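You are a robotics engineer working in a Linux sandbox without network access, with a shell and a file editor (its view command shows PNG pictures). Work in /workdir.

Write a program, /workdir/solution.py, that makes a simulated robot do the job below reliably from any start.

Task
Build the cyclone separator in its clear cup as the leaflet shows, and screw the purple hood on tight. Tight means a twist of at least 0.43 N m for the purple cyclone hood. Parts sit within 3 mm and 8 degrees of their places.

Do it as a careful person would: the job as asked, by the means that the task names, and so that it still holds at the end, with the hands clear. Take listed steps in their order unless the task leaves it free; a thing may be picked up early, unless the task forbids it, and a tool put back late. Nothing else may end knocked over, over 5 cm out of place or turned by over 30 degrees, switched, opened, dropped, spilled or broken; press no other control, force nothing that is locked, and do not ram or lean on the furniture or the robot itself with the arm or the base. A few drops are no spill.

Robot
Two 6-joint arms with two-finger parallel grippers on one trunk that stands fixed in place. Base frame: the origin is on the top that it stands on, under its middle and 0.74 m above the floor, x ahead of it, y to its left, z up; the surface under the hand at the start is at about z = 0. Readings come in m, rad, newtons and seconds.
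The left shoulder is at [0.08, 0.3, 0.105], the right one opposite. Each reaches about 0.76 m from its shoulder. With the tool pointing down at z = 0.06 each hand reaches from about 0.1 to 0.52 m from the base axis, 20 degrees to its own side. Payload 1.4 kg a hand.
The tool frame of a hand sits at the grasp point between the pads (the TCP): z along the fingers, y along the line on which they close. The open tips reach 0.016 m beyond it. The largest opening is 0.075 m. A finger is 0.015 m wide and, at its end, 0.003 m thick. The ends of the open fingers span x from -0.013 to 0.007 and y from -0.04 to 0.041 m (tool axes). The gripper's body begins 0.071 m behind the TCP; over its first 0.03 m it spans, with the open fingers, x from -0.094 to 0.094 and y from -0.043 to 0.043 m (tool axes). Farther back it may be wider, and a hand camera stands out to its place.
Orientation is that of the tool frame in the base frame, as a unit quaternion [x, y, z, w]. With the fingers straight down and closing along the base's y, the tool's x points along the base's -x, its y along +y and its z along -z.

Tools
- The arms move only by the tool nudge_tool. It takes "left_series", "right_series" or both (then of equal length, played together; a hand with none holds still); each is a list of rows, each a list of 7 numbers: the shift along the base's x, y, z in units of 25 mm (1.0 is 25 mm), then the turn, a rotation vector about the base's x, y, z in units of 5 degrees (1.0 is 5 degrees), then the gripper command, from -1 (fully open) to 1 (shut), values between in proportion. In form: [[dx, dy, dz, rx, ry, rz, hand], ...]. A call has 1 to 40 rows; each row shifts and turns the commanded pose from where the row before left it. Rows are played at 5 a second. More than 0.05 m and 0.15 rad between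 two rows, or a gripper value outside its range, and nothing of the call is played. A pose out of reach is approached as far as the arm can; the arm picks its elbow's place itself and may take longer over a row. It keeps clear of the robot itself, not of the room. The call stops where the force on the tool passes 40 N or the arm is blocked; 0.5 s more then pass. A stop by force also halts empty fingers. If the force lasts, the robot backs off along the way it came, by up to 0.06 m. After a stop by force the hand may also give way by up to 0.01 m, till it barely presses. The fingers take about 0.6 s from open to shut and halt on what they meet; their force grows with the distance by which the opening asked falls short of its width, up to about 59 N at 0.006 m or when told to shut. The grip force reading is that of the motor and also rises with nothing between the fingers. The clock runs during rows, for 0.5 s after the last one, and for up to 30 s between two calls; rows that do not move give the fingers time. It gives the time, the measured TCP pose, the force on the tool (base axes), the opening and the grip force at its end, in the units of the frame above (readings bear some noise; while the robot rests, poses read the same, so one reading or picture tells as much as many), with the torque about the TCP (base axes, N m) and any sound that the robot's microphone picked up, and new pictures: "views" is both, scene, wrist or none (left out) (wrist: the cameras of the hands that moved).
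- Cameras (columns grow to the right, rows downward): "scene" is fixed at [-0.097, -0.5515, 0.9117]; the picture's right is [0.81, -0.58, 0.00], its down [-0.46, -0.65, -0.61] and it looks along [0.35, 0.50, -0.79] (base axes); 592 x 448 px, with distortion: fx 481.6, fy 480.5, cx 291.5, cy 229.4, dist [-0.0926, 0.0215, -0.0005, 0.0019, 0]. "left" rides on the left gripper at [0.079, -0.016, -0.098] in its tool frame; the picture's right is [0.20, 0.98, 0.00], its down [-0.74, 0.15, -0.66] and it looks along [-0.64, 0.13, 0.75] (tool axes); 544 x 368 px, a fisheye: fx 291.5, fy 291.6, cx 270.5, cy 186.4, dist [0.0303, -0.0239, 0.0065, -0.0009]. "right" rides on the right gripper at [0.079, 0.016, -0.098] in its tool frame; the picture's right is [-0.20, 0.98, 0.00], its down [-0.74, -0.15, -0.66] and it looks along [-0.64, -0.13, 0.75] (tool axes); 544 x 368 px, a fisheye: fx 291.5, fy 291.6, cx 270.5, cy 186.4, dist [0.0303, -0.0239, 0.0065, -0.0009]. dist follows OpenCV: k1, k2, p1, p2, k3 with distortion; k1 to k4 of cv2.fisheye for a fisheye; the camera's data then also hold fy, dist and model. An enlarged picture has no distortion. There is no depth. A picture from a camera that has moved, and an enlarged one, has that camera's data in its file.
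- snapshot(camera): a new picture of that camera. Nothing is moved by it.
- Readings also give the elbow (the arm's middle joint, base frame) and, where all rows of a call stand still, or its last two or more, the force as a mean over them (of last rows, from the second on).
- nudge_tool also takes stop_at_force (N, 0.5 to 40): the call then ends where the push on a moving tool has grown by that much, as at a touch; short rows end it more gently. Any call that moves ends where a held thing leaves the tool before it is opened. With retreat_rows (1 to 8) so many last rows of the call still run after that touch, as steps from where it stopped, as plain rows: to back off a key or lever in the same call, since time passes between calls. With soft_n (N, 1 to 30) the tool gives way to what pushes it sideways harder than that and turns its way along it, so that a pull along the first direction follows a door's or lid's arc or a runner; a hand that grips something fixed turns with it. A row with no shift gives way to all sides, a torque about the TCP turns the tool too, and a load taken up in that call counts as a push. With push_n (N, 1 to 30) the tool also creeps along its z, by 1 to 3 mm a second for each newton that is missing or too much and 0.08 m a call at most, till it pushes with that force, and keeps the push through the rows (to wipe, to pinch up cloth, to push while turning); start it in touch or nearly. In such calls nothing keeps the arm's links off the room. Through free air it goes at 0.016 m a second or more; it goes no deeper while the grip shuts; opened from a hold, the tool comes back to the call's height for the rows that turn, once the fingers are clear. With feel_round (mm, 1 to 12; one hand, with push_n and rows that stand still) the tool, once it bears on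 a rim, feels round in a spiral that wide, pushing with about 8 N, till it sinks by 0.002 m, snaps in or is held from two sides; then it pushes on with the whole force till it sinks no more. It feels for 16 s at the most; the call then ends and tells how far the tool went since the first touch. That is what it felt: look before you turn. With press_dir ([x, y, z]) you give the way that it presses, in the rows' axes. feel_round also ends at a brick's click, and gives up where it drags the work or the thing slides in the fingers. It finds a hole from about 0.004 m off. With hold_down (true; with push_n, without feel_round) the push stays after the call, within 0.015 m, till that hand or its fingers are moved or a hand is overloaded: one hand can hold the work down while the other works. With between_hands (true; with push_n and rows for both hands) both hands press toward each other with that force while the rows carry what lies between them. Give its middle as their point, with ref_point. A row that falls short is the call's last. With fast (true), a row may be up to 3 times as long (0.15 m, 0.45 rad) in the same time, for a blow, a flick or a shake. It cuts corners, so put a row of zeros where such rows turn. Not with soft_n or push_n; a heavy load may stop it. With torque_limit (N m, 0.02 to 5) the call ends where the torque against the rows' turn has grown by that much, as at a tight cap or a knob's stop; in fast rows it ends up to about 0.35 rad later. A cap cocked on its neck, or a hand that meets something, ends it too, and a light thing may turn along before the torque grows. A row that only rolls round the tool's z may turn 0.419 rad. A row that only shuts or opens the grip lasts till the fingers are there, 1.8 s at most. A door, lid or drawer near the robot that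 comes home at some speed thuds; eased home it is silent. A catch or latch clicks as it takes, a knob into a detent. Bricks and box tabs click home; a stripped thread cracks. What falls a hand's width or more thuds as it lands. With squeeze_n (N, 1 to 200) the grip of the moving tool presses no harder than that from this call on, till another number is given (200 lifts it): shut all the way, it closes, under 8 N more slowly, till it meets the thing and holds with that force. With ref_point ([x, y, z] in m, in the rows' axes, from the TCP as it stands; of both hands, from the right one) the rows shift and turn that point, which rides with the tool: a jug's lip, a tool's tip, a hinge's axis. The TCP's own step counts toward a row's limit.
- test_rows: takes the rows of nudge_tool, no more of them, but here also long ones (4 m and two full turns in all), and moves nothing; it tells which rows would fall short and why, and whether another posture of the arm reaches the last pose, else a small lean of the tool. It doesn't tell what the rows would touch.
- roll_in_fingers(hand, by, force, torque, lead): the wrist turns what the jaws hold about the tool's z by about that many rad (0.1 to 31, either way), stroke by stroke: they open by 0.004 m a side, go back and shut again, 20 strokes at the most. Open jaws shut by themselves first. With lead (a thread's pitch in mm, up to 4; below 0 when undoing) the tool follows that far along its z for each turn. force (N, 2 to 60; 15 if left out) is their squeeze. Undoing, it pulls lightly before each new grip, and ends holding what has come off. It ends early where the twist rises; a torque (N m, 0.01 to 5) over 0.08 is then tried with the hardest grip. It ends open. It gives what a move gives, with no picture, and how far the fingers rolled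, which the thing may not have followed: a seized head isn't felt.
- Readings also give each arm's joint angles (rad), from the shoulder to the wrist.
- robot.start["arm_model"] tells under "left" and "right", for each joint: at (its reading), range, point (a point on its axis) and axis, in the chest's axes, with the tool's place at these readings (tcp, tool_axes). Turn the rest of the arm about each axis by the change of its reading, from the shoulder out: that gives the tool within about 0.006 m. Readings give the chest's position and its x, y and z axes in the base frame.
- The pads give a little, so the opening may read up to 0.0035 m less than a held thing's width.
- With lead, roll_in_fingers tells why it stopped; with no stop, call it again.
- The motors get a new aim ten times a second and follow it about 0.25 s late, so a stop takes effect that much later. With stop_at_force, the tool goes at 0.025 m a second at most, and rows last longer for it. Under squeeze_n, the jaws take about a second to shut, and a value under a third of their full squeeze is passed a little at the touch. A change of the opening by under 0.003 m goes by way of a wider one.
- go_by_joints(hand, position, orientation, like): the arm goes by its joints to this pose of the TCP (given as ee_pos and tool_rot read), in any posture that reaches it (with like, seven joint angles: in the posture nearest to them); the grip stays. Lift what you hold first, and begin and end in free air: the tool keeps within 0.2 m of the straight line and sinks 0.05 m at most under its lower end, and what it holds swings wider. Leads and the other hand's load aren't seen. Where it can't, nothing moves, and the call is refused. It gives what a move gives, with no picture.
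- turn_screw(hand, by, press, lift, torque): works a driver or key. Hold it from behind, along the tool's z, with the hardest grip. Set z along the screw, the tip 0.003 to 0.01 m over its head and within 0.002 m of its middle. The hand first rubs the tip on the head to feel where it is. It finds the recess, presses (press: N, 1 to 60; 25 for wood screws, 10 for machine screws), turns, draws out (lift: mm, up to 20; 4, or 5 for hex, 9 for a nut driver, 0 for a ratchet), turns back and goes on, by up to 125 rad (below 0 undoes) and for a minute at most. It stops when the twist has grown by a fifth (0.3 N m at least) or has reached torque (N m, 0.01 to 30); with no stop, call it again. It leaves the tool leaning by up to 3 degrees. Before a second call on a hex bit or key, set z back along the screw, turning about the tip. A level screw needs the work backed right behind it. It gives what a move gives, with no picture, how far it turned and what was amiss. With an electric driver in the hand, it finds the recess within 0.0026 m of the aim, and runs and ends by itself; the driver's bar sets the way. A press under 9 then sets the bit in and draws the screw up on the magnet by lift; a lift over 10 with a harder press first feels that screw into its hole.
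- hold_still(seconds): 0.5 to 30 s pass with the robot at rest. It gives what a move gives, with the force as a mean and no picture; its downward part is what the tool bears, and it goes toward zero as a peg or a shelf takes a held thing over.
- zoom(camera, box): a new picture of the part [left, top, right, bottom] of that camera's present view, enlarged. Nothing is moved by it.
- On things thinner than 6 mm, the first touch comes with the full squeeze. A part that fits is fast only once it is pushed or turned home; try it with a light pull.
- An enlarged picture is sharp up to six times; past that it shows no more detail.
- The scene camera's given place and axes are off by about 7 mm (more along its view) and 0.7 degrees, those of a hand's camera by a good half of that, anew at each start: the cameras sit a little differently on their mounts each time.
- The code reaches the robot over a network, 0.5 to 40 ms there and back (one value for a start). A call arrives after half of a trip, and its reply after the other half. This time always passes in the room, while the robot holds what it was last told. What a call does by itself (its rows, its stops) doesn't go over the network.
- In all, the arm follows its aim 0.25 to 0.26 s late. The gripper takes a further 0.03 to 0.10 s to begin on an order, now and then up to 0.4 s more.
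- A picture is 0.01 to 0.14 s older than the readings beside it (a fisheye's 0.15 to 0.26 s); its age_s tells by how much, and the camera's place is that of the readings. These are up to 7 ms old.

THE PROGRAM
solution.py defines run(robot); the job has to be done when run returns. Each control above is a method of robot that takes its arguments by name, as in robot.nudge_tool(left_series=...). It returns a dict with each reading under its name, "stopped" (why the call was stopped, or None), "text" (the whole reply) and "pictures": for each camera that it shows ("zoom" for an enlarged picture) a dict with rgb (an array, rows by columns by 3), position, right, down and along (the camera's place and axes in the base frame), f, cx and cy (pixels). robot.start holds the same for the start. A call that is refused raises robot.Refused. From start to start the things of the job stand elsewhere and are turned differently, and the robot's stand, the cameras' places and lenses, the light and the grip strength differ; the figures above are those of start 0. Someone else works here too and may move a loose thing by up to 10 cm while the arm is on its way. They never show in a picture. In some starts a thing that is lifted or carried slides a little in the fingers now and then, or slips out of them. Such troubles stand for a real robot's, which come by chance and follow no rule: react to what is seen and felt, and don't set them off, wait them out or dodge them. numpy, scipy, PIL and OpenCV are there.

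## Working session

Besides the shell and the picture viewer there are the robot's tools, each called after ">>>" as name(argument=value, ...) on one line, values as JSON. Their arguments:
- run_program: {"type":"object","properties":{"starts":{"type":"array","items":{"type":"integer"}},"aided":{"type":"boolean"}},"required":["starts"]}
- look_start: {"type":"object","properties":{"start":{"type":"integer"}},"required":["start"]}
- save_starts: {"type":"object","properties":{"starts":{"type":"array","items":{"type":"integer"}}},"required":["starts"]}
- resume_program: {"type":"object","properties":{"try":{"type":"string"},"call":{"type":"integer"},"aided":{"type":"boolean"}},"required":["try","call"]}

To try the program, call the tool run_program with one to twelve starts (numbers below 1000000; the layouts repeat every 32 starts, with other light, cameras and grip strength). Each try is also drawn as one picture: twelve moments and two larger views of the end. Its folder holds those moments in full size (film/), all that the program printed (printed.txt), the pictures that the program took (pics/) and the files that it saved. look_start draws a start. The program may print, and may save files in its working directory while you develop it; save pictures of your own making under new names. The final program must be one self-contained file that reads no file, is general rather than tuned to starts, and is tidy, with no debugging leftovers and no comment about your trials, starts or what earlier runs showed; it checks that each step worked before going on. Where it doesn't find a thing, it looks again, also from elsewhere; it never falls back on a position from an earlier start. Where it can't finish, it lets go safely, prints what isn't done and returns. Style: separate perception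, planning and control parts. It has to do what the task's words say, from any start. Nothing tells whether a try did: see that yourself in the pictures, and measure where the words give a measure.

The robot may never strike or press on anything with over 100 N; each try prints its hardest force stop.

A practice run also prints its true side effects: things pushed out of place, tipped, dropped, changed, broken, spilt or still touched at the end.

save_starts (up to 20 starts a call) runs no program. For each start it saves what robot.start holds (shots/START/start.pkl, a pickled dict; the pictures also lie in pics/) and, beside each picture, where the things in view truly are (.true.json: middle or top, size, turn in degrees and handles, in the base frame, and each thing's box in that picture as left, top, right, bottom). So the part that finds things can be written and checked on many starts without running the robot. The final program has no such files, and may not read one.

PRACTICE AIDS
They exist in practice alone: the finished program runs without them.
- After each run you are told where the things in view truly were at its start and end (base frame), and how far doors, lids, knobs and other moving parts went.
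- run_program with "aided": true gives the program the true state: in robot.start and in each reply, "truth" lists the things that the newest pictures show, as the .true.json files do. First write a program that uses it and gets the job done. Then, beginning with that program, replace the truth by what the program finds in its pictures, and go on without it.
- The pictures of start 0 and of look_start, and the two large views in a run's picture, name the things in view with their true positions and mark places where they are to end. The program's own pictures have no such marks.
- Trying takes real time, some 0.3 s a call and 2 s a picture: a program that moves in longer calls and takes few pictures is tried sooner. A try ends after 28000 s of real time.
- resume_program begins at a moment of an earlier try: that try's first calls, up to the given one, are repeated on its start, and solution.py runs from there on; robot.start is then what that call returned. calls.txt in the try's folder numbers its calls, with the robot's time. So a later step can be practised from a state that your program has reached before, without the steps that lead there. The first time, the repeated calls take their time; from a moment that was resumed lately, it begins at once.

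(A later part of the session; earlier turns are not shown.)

View /tmp/s1.png

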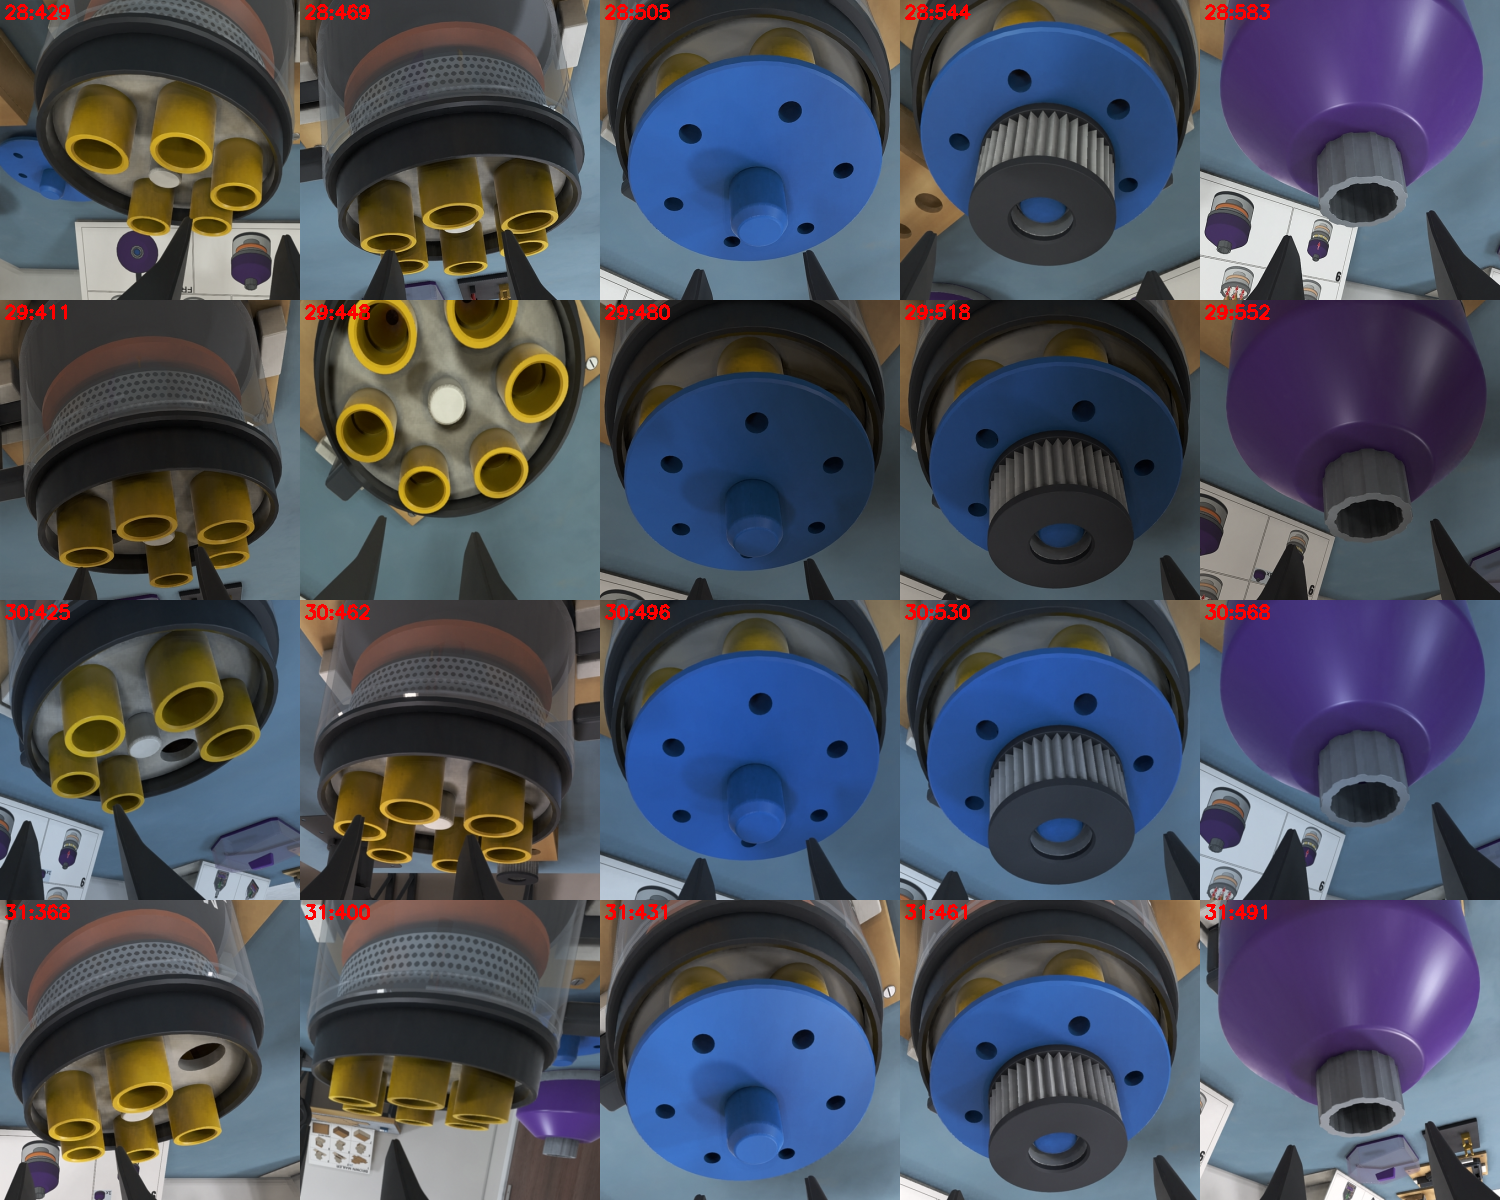

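View /tmp/s2.png

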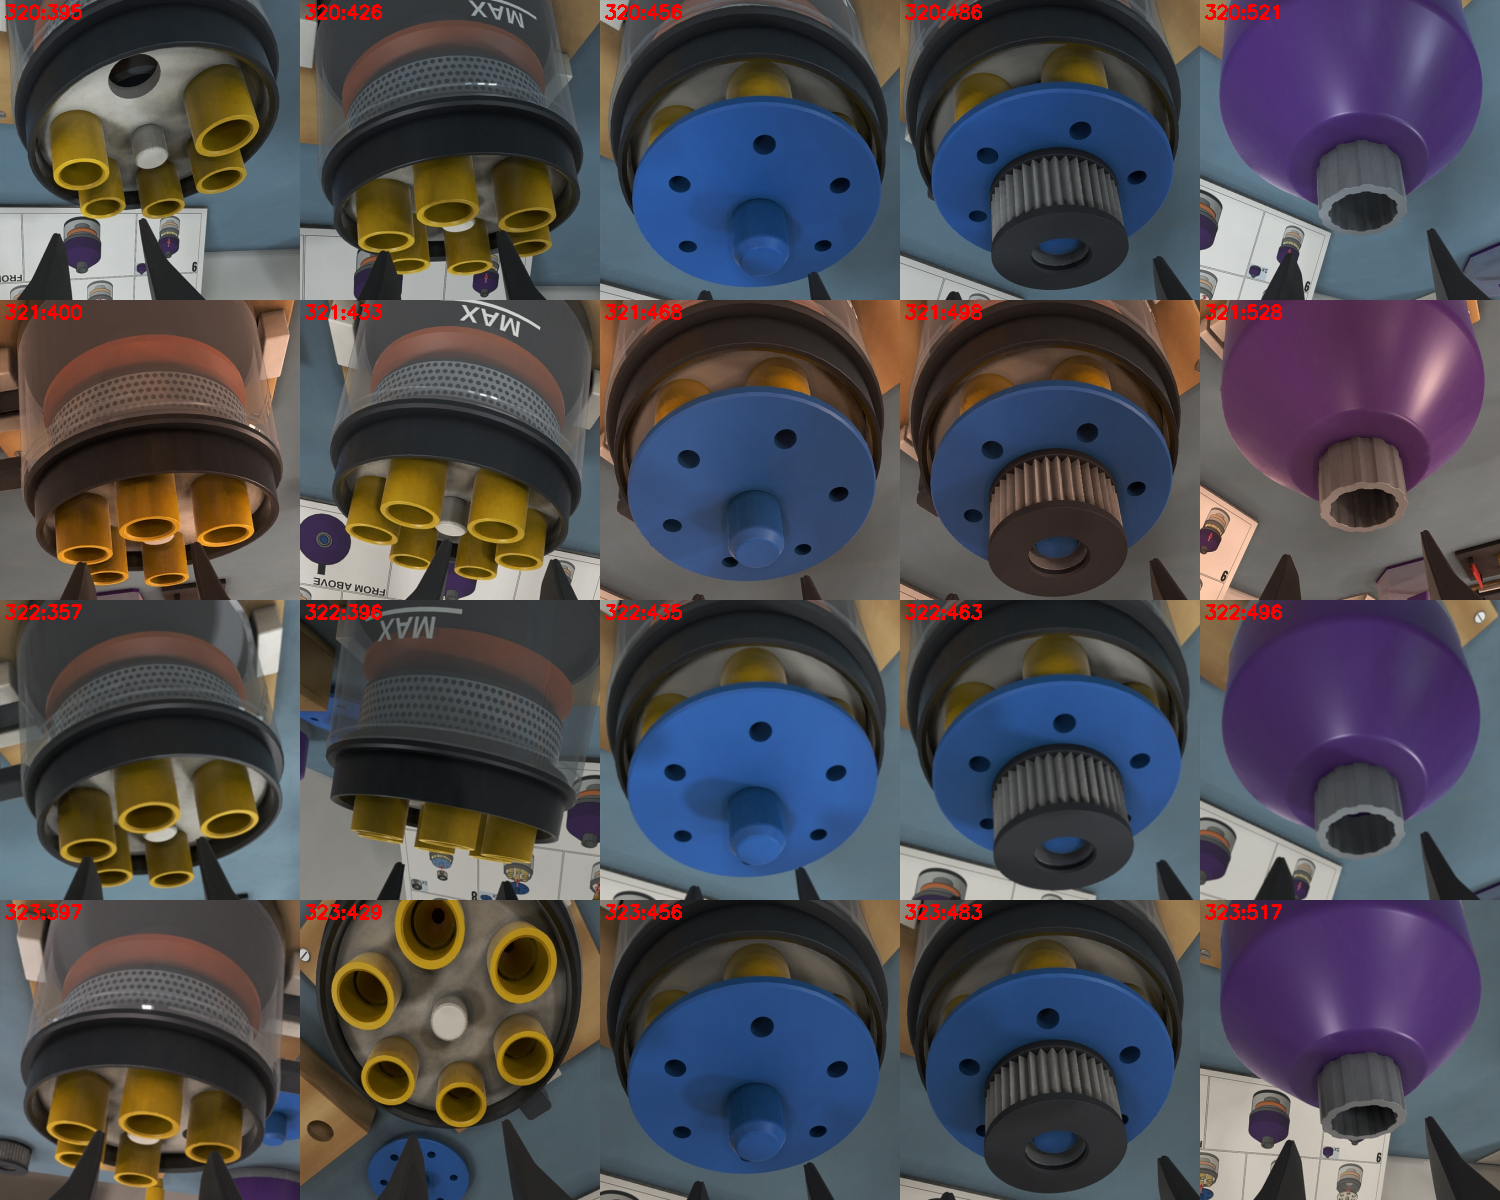

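View /tmp/s3.png

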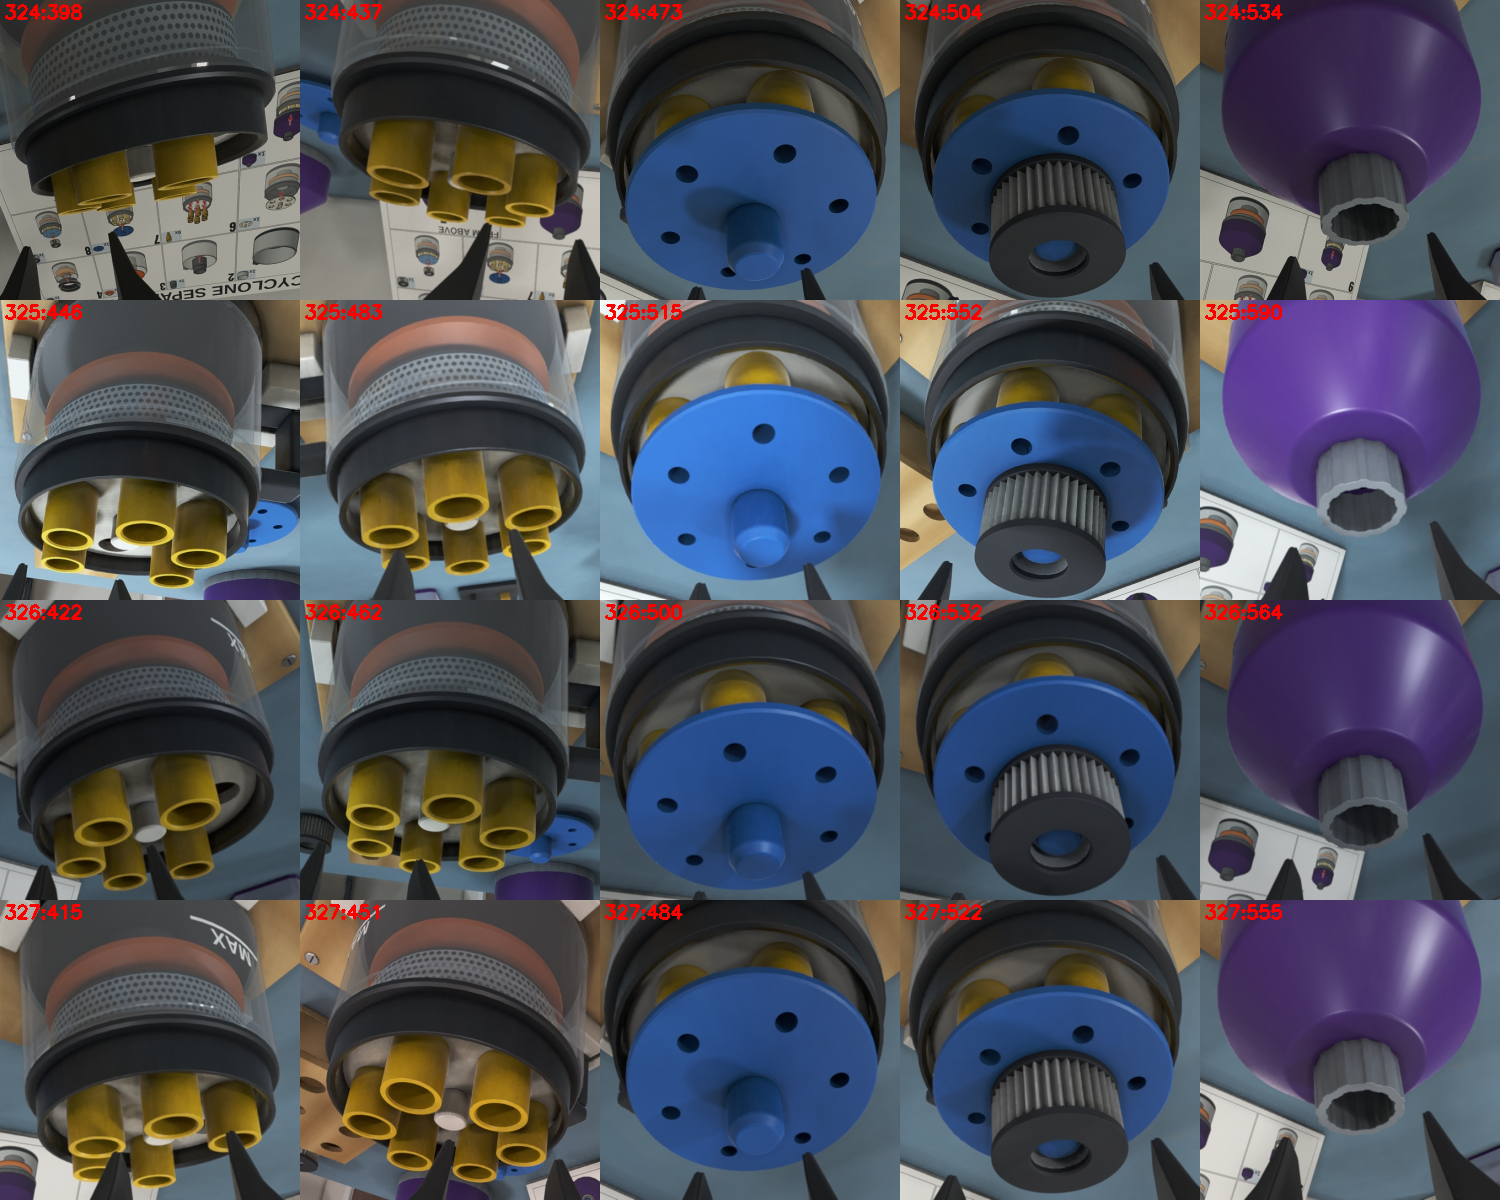

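```bash
cd /workdir && cat src/c1_views.py
```

```text
# =============================================================================
# Perception: pictures
# =============================================================================

# Log red/green, log blue/green and log brightness against the table: means, then spreads.
COLOURS = {
    "table": ((0, 0, 0), (0.04, 0.04, 0.45)),
    "grey": ((0.11, -0.05, -0.4), (0.05, 0.06, 0.6)),
    "black": ((0.11, -0.04, -1.2), (0.08, 0.08, 0.45)),
    "charcoal": ((0.16, -0.06, -0.65), (0.06, 0.06, 0.35)),
    "white": ((0.19, -0.13, 0.5), (0.07, 0.07, 0.25)),
    "wood": ((0.39, -0.46, -0.05), (0.08, 0.1, 0.4)),
    "yellow": ((0.4, -1.25, -0.4), (0.12, 0.3, 0.7)),
    "orange": ((0.87, -0.8, -0.3), (0.18, 0.3, 0.5)),
    "blue": ((-0.33, 0.41, -0.35), (0.13, 0.13, 0.4)),
    "purple": ((0.53, 0.57, -0.6), (0.17, 0.2, 0.5)),
}
TABLE_TINT = (-0.18, 0.09, 4.7)     # till it has been measured with the camera at hand


def tints(rgb):
    red, green, blue = np.moveaxis(np.log(rgb + 6), -1, 0)
    return np.stack([red - green, blue - green, (red + green + blue) / 3], -1)


class Lens:
    """Maps points in a camera's own frame to pixels."""

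    def __init__(self, picture):
        self.height, self.width = picture["rgb"].shape[:2]
        self.focal = np.array([picture["f"], picture.get("fy", picture["f"])])
        self.centre = np.array([picture["cx"], picture["cy"]])
        self.model, self.dist = picture.get("model"), picture.get("dist")

    def pixels(self, points):
        flat, depth = points[..., :2], points[..., 2:]
        if self.model == "fisheye":
            r = norm(flat, axis=-1, keepdims=True) + 1e-12
            angle = np.minimum(np.arctan2(r, depth), 1.6)
            flat = flat / r * angle * np.polyval([*self.dist[::-1], 1], angle ** 2)
        else:
            flat = flat / np.maximum(depth, 1e-4)
            if self.model:
                k1, k2, p1, p2, k3 = self.dist
                x, y = flat[..., :1], flat[..., 1:]
                r2 = x * x + y * y
                flat = (flat * (np.polyval([k3, k2, k1, 1], r2) + 2 * p1 * y + 2 * p2 * x)
                        + r2 * (p2, p1))
        return flat * self.focal + self.centre

    def inside(self, pixels, border=3):
        return ((pixels > border) & (pixels < np.subtract((self.width, self.height), border + 1))
                ).all(-1)

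    def box_round(self, points, least):
        """A square box inside the picture that holds as many of the points as it can."""
        size = np.array([self.width, self.height])
        pixels = np.clip(self.pixels(points), 0, size)
        low, high = pixels.min(0), pixels.max(0)
        half = np.clip((high - low).max() / 2 + 4, least / 2, size.min() / 2)
        middle = np.clip((low + high) / 2, half, size - half)
        return [int(value) for value in (*(middle - half), *(middle + half))]


def reported_pose(picture):
    return frame([picture["right"], picture["down"], picture["along"]], picture["position"])


class View:
    """A picture, its camera's pose, and which of its pixels the robot covers."""

    def __init__(self, picture, pose, covers):
        self.picture, self.lens, self.pose = picture, Lens(picture), pose
        self.covered = np.zeros(picture["rgb"].shape[:2], np.uint8)
        self.table_tint, self.likenesses, self.edges = TABLE_TINT, {}, {}
        for balls in covers:
            self.cover(balls)

    def cover(self, balls):
        centres = apply(inv(self.pose), balls[:, :3])
        ahead = centres[:, 2] > balls[:, 3] + 0.01
        if ahead.any():
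            sphere = np.vstack([circle(1.08, 8), circle(0.75, 4, 0.75), circle(0.75, 4, -0.75)])
            outline = self.lens.pixels(centres[ahead, None] + balls[ahead, 3:, None] * sphere)
            hull = cv2.convexHull(np.clip(outline, -9000, 9000).reshape(-1, 2).astype(np.int32))
            cv2.fillConvexPoly(self.covered, hull, 1)
            cv2.polylines(self.covered, [hull], True, 1, 5)

    def project(self, points):
        return self.lens.pixels((points - place(self.pose)) @ self.pose[:3, :3])

    def scale(self, point):
        """Pixels to the metre at that point."""
        return self.lens.focal[0] / norm(point - place(self.pose), axis=-1)

    def index(self, pixels):
        rounded = np.clip(pixels + 0.5, 0, (self.lens.width - 1, self.lens.height - 1)).astype(int)
        return rounded[..., 1], rounded[..., 0]

    def shows(self, points):
        pixels = self.project(points)
        return self.lens.inside(pixels) & (self.covered[self.index(pixels)] == 0)

    def unhidden(self, points, things):
        """Which of the points (n x 3) are in view with none of the things before them."""
        seen, eye = self.shows(points), place(self.pose)
        rays = points - eye
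        for thing in things:
            shape, middle = thing.kind.shape, thing.middle - eye
            along = np.clip(rays @ middle / (rays * rays).sum(1), 0, 1)
            near = seen & (norm(rays * along[:, None] - middle, axis=1) < shape.size)
            if near.any():
                local = apply(inv(thing.pose), np.vstack([eye, points[near]]))
                seen[near] = ~shape.hides(local[1:], local[0])
        return seen

    @cached_property
    def smooth(self):
        return cv2.GaussianBlur(self.picture["rgb"].astype(np.float32), (0, 0), 0.7)

    def measure_table(self, points, things):
        """The table's tint, taken as that of the bluer among these points; None if few show."""
        points = points[self.unhidden(points, things)]
        if len(points) < 100:
            return None
        found = tints(self.smooth[self.index(self.project(points))])
        low, high = np.percentile(found[:, 0], (10, 35))
        return np.median(found[(found[:, 0] >= low) & (found[:, 0] <= high)], 0)

    def likeness(self, colour, points):
        """How much the picture has that colour at the points, and which of them it shows."""
        if colour not in self.likenesses:
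            seen = tints(self.smooth[::2, ::2]) - self.table_tint
            like, table = (np.exp(-0.5 * (((seen - mean) / spread) ** 2).sum(-1))
                           for mean, spread in (COLOURS[colour], COLOURS["table"]))
            self.likenesses[colour] = (like / (like + table + 0.04)).astype(np.float16)
        pixels = self.project(points)
        rows, columns = self.index(pixels)
        shown = self.lens.inside(pixels) & (self.covered[rows, columns] == 0)
        return self.likenesses[colour][rows // 2, columns // 2] * shown, shown

    def coarseness(self, point):
        """By how much the picture is shrunk for a first search round that point."""
        return int(np.clip(round(self.scale(point) / 1300), 2, 6))

    def edge_maps(self, shrink):
        """For twelve directions, how much of an edge lies near each pixel of the shrunk picture."""
        if shrink not in self.edges:
            image = cv2.GaussianBlur(self.smooth, (0, 0), 0.4 * shrink)
            dx, dy = (cv2.Sobel(image, cv2.CV_32F, i, 1 - i) * shrink / 8 for i in (1, 0))
            xx, xy, yy, level = (
                cv2.resize(values.sum(2), None, None, 1 / shrink, 1 / shrink, cv2.INTER_AREA)
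                for values in (dx * dx, dx * dy, dy * dy, image / 3))
            strength = (xx + yy) / (level + 40) ** 2
            strength /= strength + 0.08 ** 2
            angle = np.arctan2(2 * xy, xx - yy) / 2
            maps = []
            for direction in np.arange(12, dtype=np.float32) * np.pi / 12:
                near = cv2.GaussianBlur(strength * np.cos(angle - direction) ** 12, (0, 0), 0.9)
                maps.append(1.5 * (near - 0.7 * cv2.blur(near, (15, 15))))
            self.edges[shrink] = np.array(maps, np.float16)
        return self.edges[shrink]

    def edge_score(self, pixels, normals, shrink):
        """How well each set of pixels lies on edges that run across the normals."""
        direction = np.round(np.arctan2(normals[:, 1], normals[:, 0]) / (np.pi / 12)).astype(int)
        rows, columns = self.index(pixels)
        usable = self.lens.inside(pixels) & (self.covered[rows, columns] == 0)
        maps = self.edge_maps(shrink)
        values = maps[direction % 12, np.minimum(rows // shrink, maps.shape[1] - 1),
                      np.minimum(columns // shrink, maps.shape[2] - 1)]
        return (values * usable).sum(-1, dtype=float)

    def edges_across(self, pixels, normals, width):
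        """Offsets along each normal of the four strongest edges, and their strengths."""
        offsets = np.arange(-width - 2, width + 3.0)
        spots = pixels[:, None] + normals[:, None] * offsets[:, None]
        sideways = normals[:, None, ::-1] * (1.2, -1.2)
        colours = sum(cv2.remap(self.smooth, (spots + k * sideways).astype(np.float32), None,
                                cv2.INTER_CUBIC, borderMode=cv2.BORDER_REPLICATE)
                      for k in (-1, 0, 1)) / 3
        slope = norm(colours[:, 2:] - colours[:, :-2], axis=2)
        before, here, after = slope[:, :-2], slope[:, 1:-1], slope[:, 2:]
        exact = offsets[2:-2] + (before - after) / 2 / np.minimum(before - 2 * here + after, -1e-6)
        contrast = here / (colours[:, 2:-2].mean(2) + 40)
        peak = (here > before) & (here >= after) & (contrast > 0.025)
        strength = peak * contrast ** 2 / (contrast ** 2 + 0.08 ** 2)
        best = np.argsort(-strength, axis=1)[:, :4]
        return np.take_along_axis(exact, best, 1), np.take_along_axis(strength, best, 1)


# =============================================================================
# Perception: laying the shapes' edges on those in the pictures
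# =============================================================================

class Outline:
    """The edge points of some things that one view should show."""

    def __init__(self, view, things, others):
        points, directions = [], []
        for thing in things:
            eye = place(inv(thing.pose) @ view.pose)
            step = min(5 / view.scale(thing.middle), thing.kind.shape.size / 6)
            local, along = thing.kind.shape.edges(eye, max(step, thing.kind.shape.size / 40))
            points.append(apply(thing.pose, local))
            directions.append(along @ thing.pose[:3, :3].T)
        points, directions = np.vstack(points), np.vstack(directions)
        seen = view.unhidden(points, [*things, *others])
        self.view, self.points = view, points[seen]
        self.pixels = view.project(self.points)
        tangents = view.project(self.points + 1e-4 * directions[seen]) - self.pixels
        self.normals = tangents[:, ::-1] * (-1, 1) / (norm(tangents, axis=1, keepdims=True) + 1e-12)

    def search(self, width):
        self.offsets, self.strengths = self.view.edges_across(self.pixels, self.normals, width)

    def compare(self, motion, centre, spread):
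        """For each moved point: its distance to an edge, a weight, and a Jacobian row."""
        points = apply(motion, self.points)
        moved = ((self.view.project(points + 1e-5 * np.eye(4, 3, -1)[:, None]) - self.pixels)
                 * self.normals).sum(-1)
        misses = self.offsets - moved[0][:, None]
        weights = self.strengths * np.exp(-0.5 * (misses / spread) ** 2)
        total = weights.sum(1) + 1e-12
        sure = np.minimum(1, 1.5 * (weights * self.strengths).sum(1) / total)
        slopes = (moved[1:] - moved[0]).T / 1e-5
        return ((weights * misses).sum(1) / total, sure * total / (total + 0.15),
                np.c_[slopes, np.cross(points - centre, slopes)])


@dataclass
class Fit:
    pose: np.ndarray            # where the first of the things turned out to be
    motion: np.ndarray          # what moves them all there
    support: float = 0.0        # the share of their edges that was found
    count: int = 0              # how many edge points were in view
    information: np.ndarray = field(default_factory=lambda: np.zeros((6, 6)))

    @property
    def worth(self):
        return self.support * self.count / (self.count + 20)


def outlines(views, things, others, motion):
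    moved = [thing.at(motion @ thing.pose) for thing in things]
    found = (Outline(view, moved, others) for view in views)
    return [outline for outline in found if len(outline.points) >= 8]


def refine(views, things, others, centre, doubt, motion):
    """Improves a motion of the things; doubt is the covariance of a twist round centre."""
    trust, anchor, first = inv(doubt), shift(*centre), things[0]
    shrink = max(view.coarseness(first.middle) for view in views)
    spin = np.r_[0, 0, 0, (motion @ first.pose)[:3, 2]]
    no_spin = np.outer(spin, spin) * (0 if first.kind.period else 1e10)     # for round things
    for width in sorted({3 * shrink, 6, 3}, reverse=True):
        seen, start = outlines(views, things, others, motion), motion
        if not seen:
            return Fit(first.pose, np.eye(4))
        for outline in seen:
            outline.search(width)
        for spread in np.geomspace(width / 2, max(width / 5, 0.7), 4):
            pivot = place(motion @ anchor)
            rows = [outline.compare(motion @ inv(start), pivot, spread) for outline in seen]
            misses, weights, jacobian = map(np.concatenate, zip(*rows))
            weighted = jacobian.T * weights / spread ** 2 / max(1, weights.sum() / 60)
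            information = weighted @ jacobian
            pull = weighted @ misses - trust @ gap(motion @ anchor, anchor)
            motion = twist(np.linalg.solve(information + trust + no_spin, pull), pivot) @ motion
    pose = motion @ first.pose
    if not first.kind.period:
        pose = pose @ rz(-heading(inv(first.pose) @ pose))
    return Fit(pose, motion, weights.mean(), len(weights), information)


def promising(views, things, others, motions, count):
    """The few distinct motions that put most edges of the things on edges in the views."""
    seen = outlines(views, things, others, np.eye(4))
    if not seen:
        return
    scores, total = np.zeros(len(motions)), sum(len(outline.points) for outline in seen)
    for outline in seen:
        view, step = outline.view, 1 + total * len(motions) // 800000
        shrink = view.coarseness(things[0].middle)
        pixels = view.project(apply(motions, outline.points[::step]))
        scores += step * view.edge_score(pixels, outline.normals[::step], shrink) / (total + 20)
    probe = view.project(apply(motions, outline.points[::len(outline.points) // 8]))
    for _ in range(count):
        best = scores.argmax()
        if np.isfinite(scores[best]):
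            yield scores[best], motions[best]
        scores[norm(probe - probe[best], axis=2).max(1) < 3 * shrink] = -np.inf


def align(views, options, others, doubt, trials, centre=None, tries=2, kept=0):
    """Finds which option (a list of things) matches the views best, and how it must move.

    The trials are twists to start from; they and the doubt are about the centre,
    or about the middle of an option's first thing.
    """
    starts = []
    for things in options:
        pivot = things[0].middle if centre is None else centre
        starts += [(score, things, pivot, motion) for score, motion
                   in promising(views, things, others, twist(trials, pivot), tries)]
    starts.sort(key=lambda start: -start[0])
    best = Fit(options[0][0].pose, np.eye(4))
    for _, things, pivot, motion in starts[:kept or tries]:
        fit = refine(views, things, others, pivot, doubt, motion)
        if fit.worth > 0.7 * best.worth:
            again = refine(views, things, others, pivot, doubt, fit.motion)
            best = max(best, fit, again, key=lambda fit: fit.worth)
    return best


def doubts(*sigmas, axes=np.eye(4)):
    """The covariance of a twist from six spreads (mm, degrees) along the given axes."""
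    root = np.kron(np.eye(2), axes[:3, :3]) * np.array(sigmas) * np.repeat([MM, DEG], 3)
    return root @ root.T


def trial_twists(x=(0,), y=(0,), z=(0,), about_x=(0,), about_y=(0,), about_z=(0,), axes=np.eye(4)):
    """All combinations of shifts (mm) and turns (degrees) along the given axes."""
    steps = np.c_[tuple(grid(x, y, z, about_x, about_y, about_z))] * np.repeat([MM, DEG], 3)
    return (steps.reshape(-1, 3) @ axes[:3, :3].T).reshape(-1, 6)
```

```bash
cd /workdir && cat src/c2_finding.py; cat dev/stack.py | head -40
```

```text
# =============================================================================
# Perception: finding and measuring things
# =============================================================================

SURE = 0.55     # the edge support from which a fit is believed
DETAIL = 600    # pixels to the metre that a view needs for a thing to be found in it
SCENE_CAMERA_DOUBT = doubts(15, 15, 15, 0.8, 0.8, 0.8)
HAND_CAMERA_DOUBT = doubts(30, 30, 30, 6, 6, 6)


def table_points(centre, half_x, half_y, step):
    x, y = grid(centre[0] + span(half_x, step), centre[1] + span(half_y, step))
    return np.c_[x, y, np.zeros(len(x))]


def colour_share(views, thing, others):
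    """How much of its colour the views show on the thing, and how much of it they show."""
    points, like, shown = thing.dabs, 0.0, 0.0
    for view in views:
        seen = view.unhidden(points, others)
        like += (view.likeness(thing.kind.colour, points)[0] * seen).mean(dtype=float)
        shown += seen.mean()
    return like / (shown + 0.2), shown


def colour_peaks(views, visible, kind, places, points):
    """The places round which the points have the kind's colour, best first.

    For each view, visible tells which of the places it is to be asked about.
    """
    like, shown = np.zeros((2, len(places)))
    for view, near in zip(views, visible):
        values, seen = view.likeness(kind.colour, places[near, None] + points)
        like[near] += values.mean(1, dtype=float)
        shown[near] += seen.mean(1)
    share = like / (shown + 0.2)
    while len(share) and share.max() > 0.2:
        best = places[share.argmax()]
        yield best
        share[norm(places - best, axis=1) < max(0.35 * kind.shape.size, 0.018)] = 0


def peaks_on_table(views, kind, region, taken, lying):
    """Where in the region (centre, half sizes) a thing of the kind may stand or lie."""
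    radius = kind.shape.radius
    places = table_points(*region, np.clip(kind.shape.size / 7, 0.005, 0.02))
    for thing in taken:
        places = places[thing.distance(places + (0, 0, 0.008)) > 0.6 * radius]
    visible = [view.lens.inside(view.project(places), -40) for view in views]
    return colour_peaks(views, visible, kind, places,
                        dabs((radius / MM / 2, radius / MM)) if lying else kind.dabs)


def perches(kind, centre, others):
    """Places near the centre where the middle of a fallen part may have come to rest."""
    step = np.clip(kind.shape.size / 5, 0.007, 0.012)
    places = np.vstack([table_points(centre, 0.14, 0.14, step) + (0, 0, z)
                        for z in np.arange(0.01, 0.2, step)])
    away = np.min([places[:, 2], *(thing.distance(places) for thing in others)], 0)
    return places[(away > -0.004) & (away < 0.9 * kind.shape.size)]


def peaks_on_perches(views, kind, places, others):
    """The places that have a colour which none of the known things accounts for."""
    radius, middle = kind.shape.radius, kind.shape.middle
    alike, visible = [thing for thing in others if thing.kind is kind], []
    for view in views:
        rays = places - place(view.pose)
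        beyond = places + 0.15 * rays / norm(rays, axis=1, keepdims=True)
        visible.append(view.unhidden(places + middle / 2, others) & view.unhidden(beyond, alike))
    points = 0.6 * radius * SIX_WAYS if kind.lying else kind.dabs - middle
    return colour_peaks(views, visible, kind, places, points)


def resting_poses(kind, spot, lying):
    """The ways that a thing may rest on the table at the spot."""
    if lying:
        slope, foot = kind.lying
        middle = kind.shape.middle[2]
        return (shift(*spot) @ rz(np.arange(0, 360, 15) * DEG)
                @ shift(-middle * np.sin(slope * DEG), 0, foot * MM) @ ry(slope * DEG))
    yaws = span(np.pi / 2 if kind is STAND else 30 * DEG, 15 * DEG) if kind.period else [0]
    return shift(*spot) @ rz(yaws)


def tumbled_poses(kind, middle):
    """The ways that a fallen part may be turned; flat ones are taken to keep their top up."""
    step, steepest = (15 * DEG, np.pi) if kind.lying else (9 * DEG, 45 * DEG)
    spins = span(22.5 * DEG, 20 * DEG) if kind.period else [0]
    turns = [rz(yaw) @ ry(slope) @ rz(spin - yaw)
             for slope in np.arange(0, steepest + DEG, step) for spin in spins
             for yaw in np.arange(0, 2 * np.pi, step / (np.sin(slope) + 1e-3))]
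    return shift(*middle) @ np.array(turns) @ shift(*-kind.shape.middle)


def best_views(views, thing, others, count=3):
    """The views that show most of the thing, and largest."""
    views = [view for view in views if view.scale(thing.middle) > DETAIL]
    worth = [view.unhidden(thing.dabs, others).mean() ** 2 * min(view.scale(thing.middle), 1500)
             for view in views]
    return [views[i] for i in np.argsort(worth)[::-1][:count] if worth[i] > 0.3 * max(worth)]


def credibility(view, kind, fit, others):
    """From 0 to 1, how well both the edges and the colour bear a fit out."""
    share = colour_share([view], Thing(kind, fit.pose), others)[0]
    return fit.support * min(1, 0.4 + share) * fit.count / (fit.count + 6)


def fit_on_table(views, kind, spot, others, lying):
    """The resting pose near the spot that matches best, and how well (0 to 1)."""
    options = [[Thing(kind, pose)] for pose in resting_poses(kind, spot, lying)]
    reach = np.clip(kind.shape.size / MM * 0.3, 16 if lying else 12, 45)
    shifts = span(reach, max(2, reach / 10))
    turns = span(5, 2.5 if kind.shape.size > 0.08 else 5) if kind.period else (0,)
    best = (0.0, None)
    for view in best_views(views, options[0][0], others):
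        fit = align([view], options, others, doubts(30, 30, 1, 0.3, 0.3, 15),
                    trial_twists(shifts, shifts, about_z=turns), tries=3)
        score = credibility(view, kind, fit, others)
        best = max(best, (score, fit.pose), key=lambda pair: pair[0])
        if not 0.3 < score < SURE + 0.1:
            break
    return best


def apart(a, b):
    return norm(a.middle - b.middle)


def collide(a, b):
    """Whether two things overlap too much for both to be there."""
    return (a.distance(b.middle[None])[0] < 0.004 * (a.kind is b.kind) - 0.002
            or b.distance(a.middle[None])[0] < -0.002
            or min(a.distance(b.hull).min(), b.distance(a.hull).min()) < -0.009)


def find(views, kind, count, region, others, least):
    """Up to so many things of the kind on the table, none of them where the others are."""
    found, doubtful = [], []

    def accept(thing):
        if len(found) < count and not any(
                collide(thing, other) or (other.kind is kind and apart(thing, other) < 0.03)
                for other in others + found):
            found.append(thing)

    for lying in (False, True) if kind.lying else (False,):
        peaks = peaks_on_table(views, kind, region, others + found, lying)
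        for spot in itertools.islice(peaks, 2 * count + (3 if lying else 10)):
            if len(found) == count:
                return found
            score, pose = fit_on_table(views, kind, spot, others + found, lying)
            if score > SURE + 0.1:
                accept(Thing(kind, pose))
            elif score > least:
                doubtful.append((score, Thing(kind, pose)))
    for _, thing in sorted(doubtful, key=lambda pair: -pair[0]):
        accept(thing)
    return found


def find_fallen(view, kind, middle, others):
    """The part near that place in a close view, however it is turned; None if there is none."""
    options = [[Thing(kind, pose)] for pose in tumbled_poses(kind, middle)]
    shifts = span(16, 2)
    trials = trial_twists(shifts, shifts, span(15, 15), axes=view.pose)
    fit = align([view], options, others, doubts(15, 15, 15, 15, 15, 15), trials, tries=1, kept=10)
    thing = Thing(kind, fit.pose)
    free = not any(collide(thing, other) for other in others) and thing.hull[:, 2].min() > -0.008
    return thing if free and credibility(view, kind, fit, others) > SURE else None


def has_left(views, thing, others):
    """Whether the views show the thing's place, and the thing is not there."""
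    share, shown = colour_share(views, thing, others)
    return shown > 0.6 and share < 0.2


def find_moved(views, thing, others):
    """A thing on the table, if the views show it clearly away from its place; else None."""
    if thing.hull[:, 2].min() > 0.015 or colour_share(views, thing, others)[1] < 0.6:
        return None
    for view in best_views(views, thing, others, 1):
        fit = refine([view], [thing], others, thing.middle, doubts(4, 4, 1, 0.3, 0.3, 3), np.eye(4))
        if credibility(view, thing.kind, fit, others) > SURE - 0.15:
            return None
    found = find(views, thing.kind, 1, (thing.middle, 0.12, 0.12), others, SURE + 0.07)
    return next((other for other in found if apart(other, thing) > 0.015), None)


def measure_loose(view, thing, others):
    """Where a loose part appears in a close view; a long one may be the other way round."""
    level = tilt(thing.pose) < 45 * DEG
    turns = span(9, 3) if thing.kind.period or not level else (0,)
    shifts = span(14, 1)
    poses = [thing.pose]
    if thing.kind.lying:
        poses.append(thing.pose @ twist((0, 0, 0, 0, np.pi, 0), thing.kind.shape.middle))
    fits = [align([view], [[thing.at(pose)]], others, doubts(15, 15, 3.5, 0.8, 0.8, 10),
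                  trial_twists(shifts, shifts, span(6, 3), about_z=turns), tries=4)
            for pose in poses]
    return max(fits, key=lambda fit: fit.support + (0.12 if level else 0.02) * (fit is fits[0])
               + 0.03 * (tilt(fit.pose) < 45 * DEG))


def likelier(near, far):
    """The fit near the expected pose, unless the far one is clearly better."""
    return far if far.support > near.support + 0.04 else near


def measure_held(view, thing, others, tool):
    """Where a part in the fingers appears; it may have slid and swung between the pads."""
    options = [[thing.at(twist(np.r_[0, 0, 0, tool[:3, 1] * swing], place(tool)) @ thing.pose)]
               for swing in span(16, 8) * DEG]
    trials = trial_twists(span(8, 1), span(3, 1), span(9, 1.5), about_y=span(3, 3), axes=tool)
    near = align([view], [[thing]], others, doubts(3, 2, 3, 2, 3, 2, axes=tool), trials,
                 place(tool))
    if near.support > SURE + 0.1:
        return near
    return likelier(near, align([view], options, others, doubts(8, 4, 8, 4, 6, 4, axes=tool),
                                trials, place(tool), tries=4))


def measure_seated(view, thing, others):
    """Where a part that has been let go appears; it may sit high or askew."""
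    near = trial_twists(span(3, 1), span(3, 1), span(1.5, 1.5))
    far = trial_twists(span(5, 1), span(5, 1), (-1.5, 0, 1.5, 3, 5, 7), span(4, 4), span(4, 4))
    return likelier(align([view], [[thing]], others, doubts(2, 2, 2, 2, 2, 3), near),
                    align([view], [[thing]], others, doubts(4, 4, 4, 3, 3, 4), far, tries=3))


def measure_assembly(view, fixed, others):
    """How far from its believed place the assembly appears in a hand camera's view."""
    shifts = span(6, 0.75)
    fit = align([view], [fixed], others, doubts(2, 2, 2, 0.35, 0.35, 0.35),
                trial_twists(shifts, shifts, span(3, 1.5), axes=view.pose), place(view.pose))
    return fit if fit.support > SURE - 0.1 and fit.count > 25 else Fit(fixed[0].pose, np.eye(4))


def measure_camera(view, jig, reach, doubt):
    """The true pose of a camera whose aim is within reach (degrees) of what is thought."""
    turns = span(reach, max(reach / 20, 0.05))
    trials = trial_twists(z=span(2 * reach, 2 * reach), about_x=turns, about_y=turns,
                          about_z=span(0.6 * reach, 0.2 * reach), axes=view.pose)
    fit = align([view], [[jig]], [], doubt, trials, place(view.pose), 3)
    return inv(fit.motion) @ view.pose, fit


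def measure_tcp(views, mount):
    """Where the grasp point lies in a hand camera's frame, from views of the open fingers."""
    views = [View(view.picture, mount, []) for view in views]
    shifts = span(10, 1)
    fit = align(views, [[Thing(OPEN_FINGERS, np.eye(4))]], [], doubts(5, 5, 5, 0.5, 0.5, 0.5),
                trial_twists(shifts, shifts, span(10, 2)), place(mount))
    return place(inv(mount) @ fit.motion) if fit.support > SURE else None


# =============================================================================
# Perception: calibrating an arm
# =============================================================================

ERROR_SPREAD = np.r_[np.array([0.8, 0.8, 0.8, 3.5, 2, 3]) * DEG, np.array([22, 22, 12]) * MM,
                     np.array([0.5, 0.5, 0.1]) * DEG, [4 * MM] * 3, [0.4 * DEG] * 3]
JOINT_NOISE = np.array([0.14, 0.06, 0.06, 0.1, 0.1, 0.15]) * DEG


def camera_slopes(model, joints):
    """How the camera's pose changes with each of the model's errors."""
    camera = model.camera(joints)
    return np.stack([gap(model.changed(step).camera(joints), camera) / 1e-5
                     for step in 1e-5 * np.eye(18)], -1)


def sighting_noise(slopes):
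    loose = slopes[..., :6] * JOINT_NOISE
    return loose @ loose.swapaxes(-1, -2) + doubts(0.5, 0.5, 0.5, 0.1, 0.1, 0.1)


class Calibration:
    """Fits an arm's errors to the poses at which its camera was seen to be."""

    def __init__(self, model):
        self.model = model
        self.covariance = np.diag(ERROR_SPREAD ** 2)
        self.sightings = []
        self.tcp = None

    @property
    def done(self):
        return len(self.sightings) >= 3

    def add(self, joints, camera, information):
        self.sightings.append((joints, camera, inv(information + inv(HAND_CAMERA_DOUBT))))
        self.solve()

    def solve(self):
        joints, cameras, covariances = map(np.array, zip(*self.sightings))
        for _ in range(5):
            slopes = camera_slopes(self.model, joints)
            misses = gap(cameras, self.model.camera(joints))
            trust = inv(covariances + sighting_noise(slopes))
            oddness = np.einsum("ni,nij,nj->n", misses, trust, misses)
            trust /= np.maximum(1, oddness / max(20, 3 * np.median(oddness)))[:, None, None] ** 2
            information = (np.einsum("nia,nij,njb->ab", slopes, trust, slopes)
                           + np.diag(ERROR_SPREAD ** -2))
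            pull = (np.einsum("nia,nij,nj->a", slopes, trust, misses)
                    - self.model.errors / ERROR_SPREAD ** 2)
            if self.tcp is not None:
                now = place(inv(self.model.mount))
                slope = np.array([place(inv(self.model.changed(step).mount)) - now
                                  for step in 1e-5 * np.eye(18)]) / 1e-5
                information += slope @ slope.T / (0.5 * MM) ** 2
                pull += slope @ (self.tcp - now) / (0.5 * MM) ** 2
            self.covariance = inv(information)
            self.model = self.model.changed(self.covariance @ pull)

    def doubt(self, joints):
        """The expected error of the camera's aim, in degrees."""
        slopes = camera_slopes(self.model, joints)
        spread = np.diag(slopes @ self.covariance @ slopes.T)
        return np.sqrt(spread[:3].sum() / 0.3 ** 2 + spread[3:].sum()) / DEG

    def gain(self, joints):
        """How much a sighting from each posture would tell."""
        slopes = camera_slopes(self.model, joints)
        expected = slopes @ self.covariance @ slopes.swapaxes(-1, -2)
        return np.linalg.slogdet(np.eye(6) + expected @ inv(sighting_noise(slopes)))[1]
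"""true offsets (mm) of cup and stack after each inspection"""
exec(open('/workdir/dev/lib.py').read())
for d in [d for n in sys.argv[1:] for d in sorted(glob.glob('/workdir/runs/%03d_start*'%int(n)))]:
    name='%d.%s'%(int(d.split('/')[-1][:3]),d.split('start')[-1]); R=Run(name); s=name
    for i,e in enumerate(R.log):
        if e['name']!='measure_seated': continue
        _,a,r=R.call(i); k=a[1].kind
        if k not in (DECK,DISC,CARTRIDGE,HOOD): continue
        T={t['name'].split()[-1]:(np.array(t['centre'][:2])-place(R.true_jig)[:2])*1000 for t in R.views[a[0].num]['truth']}
        s+=' | %s:'%k.name.split()[-1][:4]+' '.join('%s(%d,%d)'%(n[:2],*np.round(T[n])) for n in ('shroud','deck','disc','cartridge') if n in T and norm(T[n])<9)
    print(s)
```

```bash
cd /workdir && sed -n 200,341p src/b_shapes.py; cat runs/043_start326/pics/463_zoom.json; echo; ls runs/043_start326/pics | head -20 | tr '\n' ' '
```

```text
          holes=six(35.2, 3.9, 12.5), bands=[(0, 50, 0, 13), (0, 11, 13, 36)]),
    "blue", dabs((44, 13), (22, 13)),
    period=60 * DEG, tips=19, width=20.4, seat=113, entry=122, clear=138, floats=True,
    leeway=(2, 3))
CARTRIDGE = Kind(
    "small pleated cartridge",
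    Shape([(11.5, 0, SMOOTH), (27, 0), (27, 3.7), (27, 26.6), (27, 30), (12.6, 30),
           (11.5, 29, SMOOTH), (11.5, 0, SMOOTH)], bands=[(0, 27, 0, 30)]),
    "charcoal", dabs((20, 8), (20, 26)),
    tips=12, width=52.9, seat=126, entry=149, clear=164, floats=True, leeway=(1.9, 3),
    lying=(90, 27))
HOOD = Kind(
    "purple cyclone hood",
    Shape([(0, 0), (65, 0), (65, 12.2), (65, 51, SMOOTH), (63, 55.3, SMOOTH), (34.2, 81.8, SMOOTH),
           (20.4, 81.8), (20.4, 106), (15.8, 106), (15.8, 81.8, SMOOTH), (0, 81.8)],
          bands=[(0, 65, 0, 58), (0, 58, 58, 70), (0, 45, 70, 82), (0, 21, 82, 106)]),
    "purple", dabs((52, 25), (48, 55)),
    tips=85, width=40.1, seat=85.5, entry=109, clear=174, leeway=(5, 3))
BUILD_ORDER = [TUBE, SKIRT, SHROUD, DECK] + 6 * [CONE] + [DISC, CARTRIDGE, HOOD]
HOLE_CIRCLE = 35 * MM
THREAD_LEAD = 4.3 * MM / (2 * np.pi)

JIG = Kind(
    "jig with the clear cup",
    Shape([(0, 10.2), (61, 10.2), (61, 21.2), (0, 21.2)],
          rings=[(x, y, 9.7, 3.9) for x in (-68, 92) for y in (-68, 68)]
          + [(0, 0, 89, 61), (0, 0, 89.6, 58)],
          boxes=[((-78, 102), (-78, 78), (0, 8.6))] + [(x, y, (8.6, 25)) for x, y in (
              ((-73.5, -61.8), (-13.8, 13.8)), ((-13.8, 13.8), (61.8, 73.5)),
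              ((-13.8, 13.8), (-73.5, -61.8)), ((61.5, 90), (9.8, 21.4)),
              ((61.5, 90), (-21.4, -9.8)))],
          bands=[(58, 61, 9, 89), (0, 58, 9, 21)],
          blocks=[((61, 93), (-9, 9), (9, 80)), ((93, 102), (-13, 13), (9, 25))]),
    "wood", np.c_[tuple(grid((-66, -45, 45, 66), (-66, -52, 52, 66), [9]))] * MM, period=2 * np.pi)
STAND_HOLES = [(x, y, 40, 10) for x in (-25, 25) for y in (-50, 0, 50)]
STAND = Kind("cone stand", Shape(rings=STAND_HOLES, boxes=[((-50, 50), (-75, 75), (0, 40))]),
             "wood", dabs((42, 15), (42, 38), (8, 40)), period=np.pi)
MAST = Kind("camera mast", Shape(bands=[(0, 52, 0, 45), (0, 35, 45, 90), (0, 15, 90, 200)]))
MAST_COVERS = [np.array(balls) * MM for balls in (
    [(0, 0, 25, 52)], [(0, 0, 60, 28), (-160, 0, 540, 28)], [(-110, 0, 650, 95)])]
ARM_FOOT = Kind("foot of an arm", Shape(blocks=[((-38, 38), (-100, 100), (0, 20))],
                                        bands=[(0, 48, 0, 140)]))
LEAFLET_ZONE = Kind("zone of the leaflet, behind the jig", Shape(
    blocks=[((247 + z * 0.566, 460), (-212, 212), (z, z + 22)) for z in range(0, 265, 22)]))
NEIGHBOUR_ZONES = Kind("neighbouring workplaces, beside the jig", Shape(
    blocks=[(x, sorted((side * y, side * 1200)), (0, top)) for side in (-1, 1)
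            for x, y, top in (((-200, 500), 465, 65), ((170, 500), 620, 280))]))

FINGER_ROWS = [(12.5, 2.5, (2, -6)), (6, 3, (1.5, -6, -14)), (-2, 3.5, (1, -10, -23)),
               (-13, 4.5, (0, -12, -24, -36)), (-28, 8, (-3, -22, -41, -60)),
               (-48, 13, (-10, -33, -56, -79))]
FINGER_EDGES = [((4.8, 40.8, 13.7), (4.3, 45.7, -12.3)), ((4.3, 45.7, -12.3), (3.2, 62.1, -48.9)),
                ((4.7, 37.7, 14.1), (-6.5, 37.1, 12.0)), ((-6.5, 37.1, 12.0), (-56.9, 41.4, -27.2))]
OPEN_FINGERS = Kind("open fingers", Shape(
    lines=np.vstack([FINGER_EDGES, np.multiply(FINGER_EDGES, (1, -1, 1))]),
    blocks=[((-57, 5), (-62, 62), (-49, 15))]))
PAD = np.array([-2, 0, 10]) * MM


def finger_balls(opening):
    """Balls (x, y, z, r) in the tool frame that fill the two fingers."""
    return np.array([(x, side * (opening / MM / 2 + r), z, r) for side in (-1, 1)
                     for z, r, places in FINGER_ROWS for x in places]) * MM


def hand_balls(side):
    """Balls in the tool frame that fill the gripper's body (12) and its camera (3)."""
    rails = [(x, y, -76, 18) for x in (-12, -44, -78) for y in (-42, 0, 42)]
    motor = [(-44, 0, z, 36) for z in (-110, -140, -170)]
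    camera = [(15, -8 * side, -120, 16), (50, -12 * side, -120, 16), (87, -18 * side, -107, 27)]
    return np.array(rails + motor + camera) * MM


def along_z(radius, start, end, x=0.0):
    return np.array([(x, 0, z, radius) for z in np.linspace(start, end, 7)]) * MM


LINK_BALLS = [along_z(40, 45, 264), along_z(42, 0, 252, -12),
              np.array([(0, 0, 0, 42), (0, 0, 40, 40), (0, 0, 74, 40), (-48, 0, 74, 36)]) * MM]


def moved_balls(pose, balls):
    centres = apply(pose, balls[:, :3])
    return np.concatenate([centres, np.broadcast_to(balls[:, 3:], centres[..., :1].shape)], -1)


def arm_balls(model, joints):
    """Balls in the base frame that fill a whole arm, but for its fingers."""
    parts = zip(model.links(joints), LINK_BALLS + [hand_balls(model.side)])
    return np.concatenate([moved_balls(pose, balls) for pose, balls in parts], -2)


def body_room(side, joints, opening):
    """About how far the hand is from where the robot halts it, to keep it off its own body."""
    upper, *_, tool = link_poses(side, joints)
    balls = np.vstack([finger_balls(opening), hand_balls(side)[:12],
                       np.array([77, -19 * side, -128, 22]) * MM])
    guards = [(upper @ shift(z=0.128), (0, 0, 136), 45.5),      # boxes: half sizes and margin
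              (shift(*BASE * (1, side, 0)), (17, 89, 42), 21.5),
              (shift(0.002), (0, 0, 62), 44.5),
              (shift(0.029) @ ry(-18.4 * DEG), (0, 0, 650), 18)]
    found = []
    for pose, half, margin in guards:
        beyond = np.abs(apply(inv(pose) @ tool, balls[:, :3])) - np.multiply(half, MM)
        found.append(outside(*np.moveaxis(beyond, -1, 0)) - balls[:, 3] - margin * MM)
    return np.min(found, (0, -1))


def arm_covers(model, joints, opening, margin):
    """Groups of balls whose hulls cover an arm in a picture; the last is its camera."""
    *links, tool = model.links(joints)
    groups = [moved_balls(pose, balls) for pose, balls in zip(links, LINK_BALLS)]
    groups.append(moved_balls(model.base @ shift(*model.foot), along_z(48, 20, 100)))
    for finger in np.split(finger_balls(opening), 2):
        groups += [moved_balls(tool, part) for part in (finger[:12], finger[8:])]
    groups += np.split(moved_balls(tool, hand_balls(model.side)), [12])
    return [balls + (0, 0, 0, margin) for balls in groups]


@dataclass(eq=False)
class Thing:
    kind: Kind
    pose: np.ndarray
    fixed: bool = False

    @property
    def middle(self):
        return apply(self.pose, self.kind.shape.middle[None])[0]

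    @property
    def hull(self):
        return apply(self.pose, self.kind.shape.hull)

    @property
    def dabs(self):
        return apply(self.pose, self.kind.dabs)

    def distance(self, points):
        return self.kind.shape.distance(apply(inv(self.pose), points))

    def at(self, pose):
        return Thing(self.kind, pose, self.fixed)
{"position": [-0.156, -0.7194, 1.2574], "right": [0.7477, -0.6641, 0.0], "down": [-0.5651, -0.6362, -0.5252], "along": [0.3488, 0.3927, -0.851], "f": 1383.3, "cx": 576.9, "cy": 394.0, "age_s": 0.088}
000_left.json 000_left.png 000_right.json 000_right.png 000_scene.json 000_scene.png 013_scene.json 013_scene.png 014_zoom.json 014_zoom.png 015_zoom.json 015_zoom.png 016_zoom.json 016_zoom.png 017_zoom.json 017_zoom.png 018_zoom.json 018_zoom.png 019_zoom.json 019_zoom.png 
```

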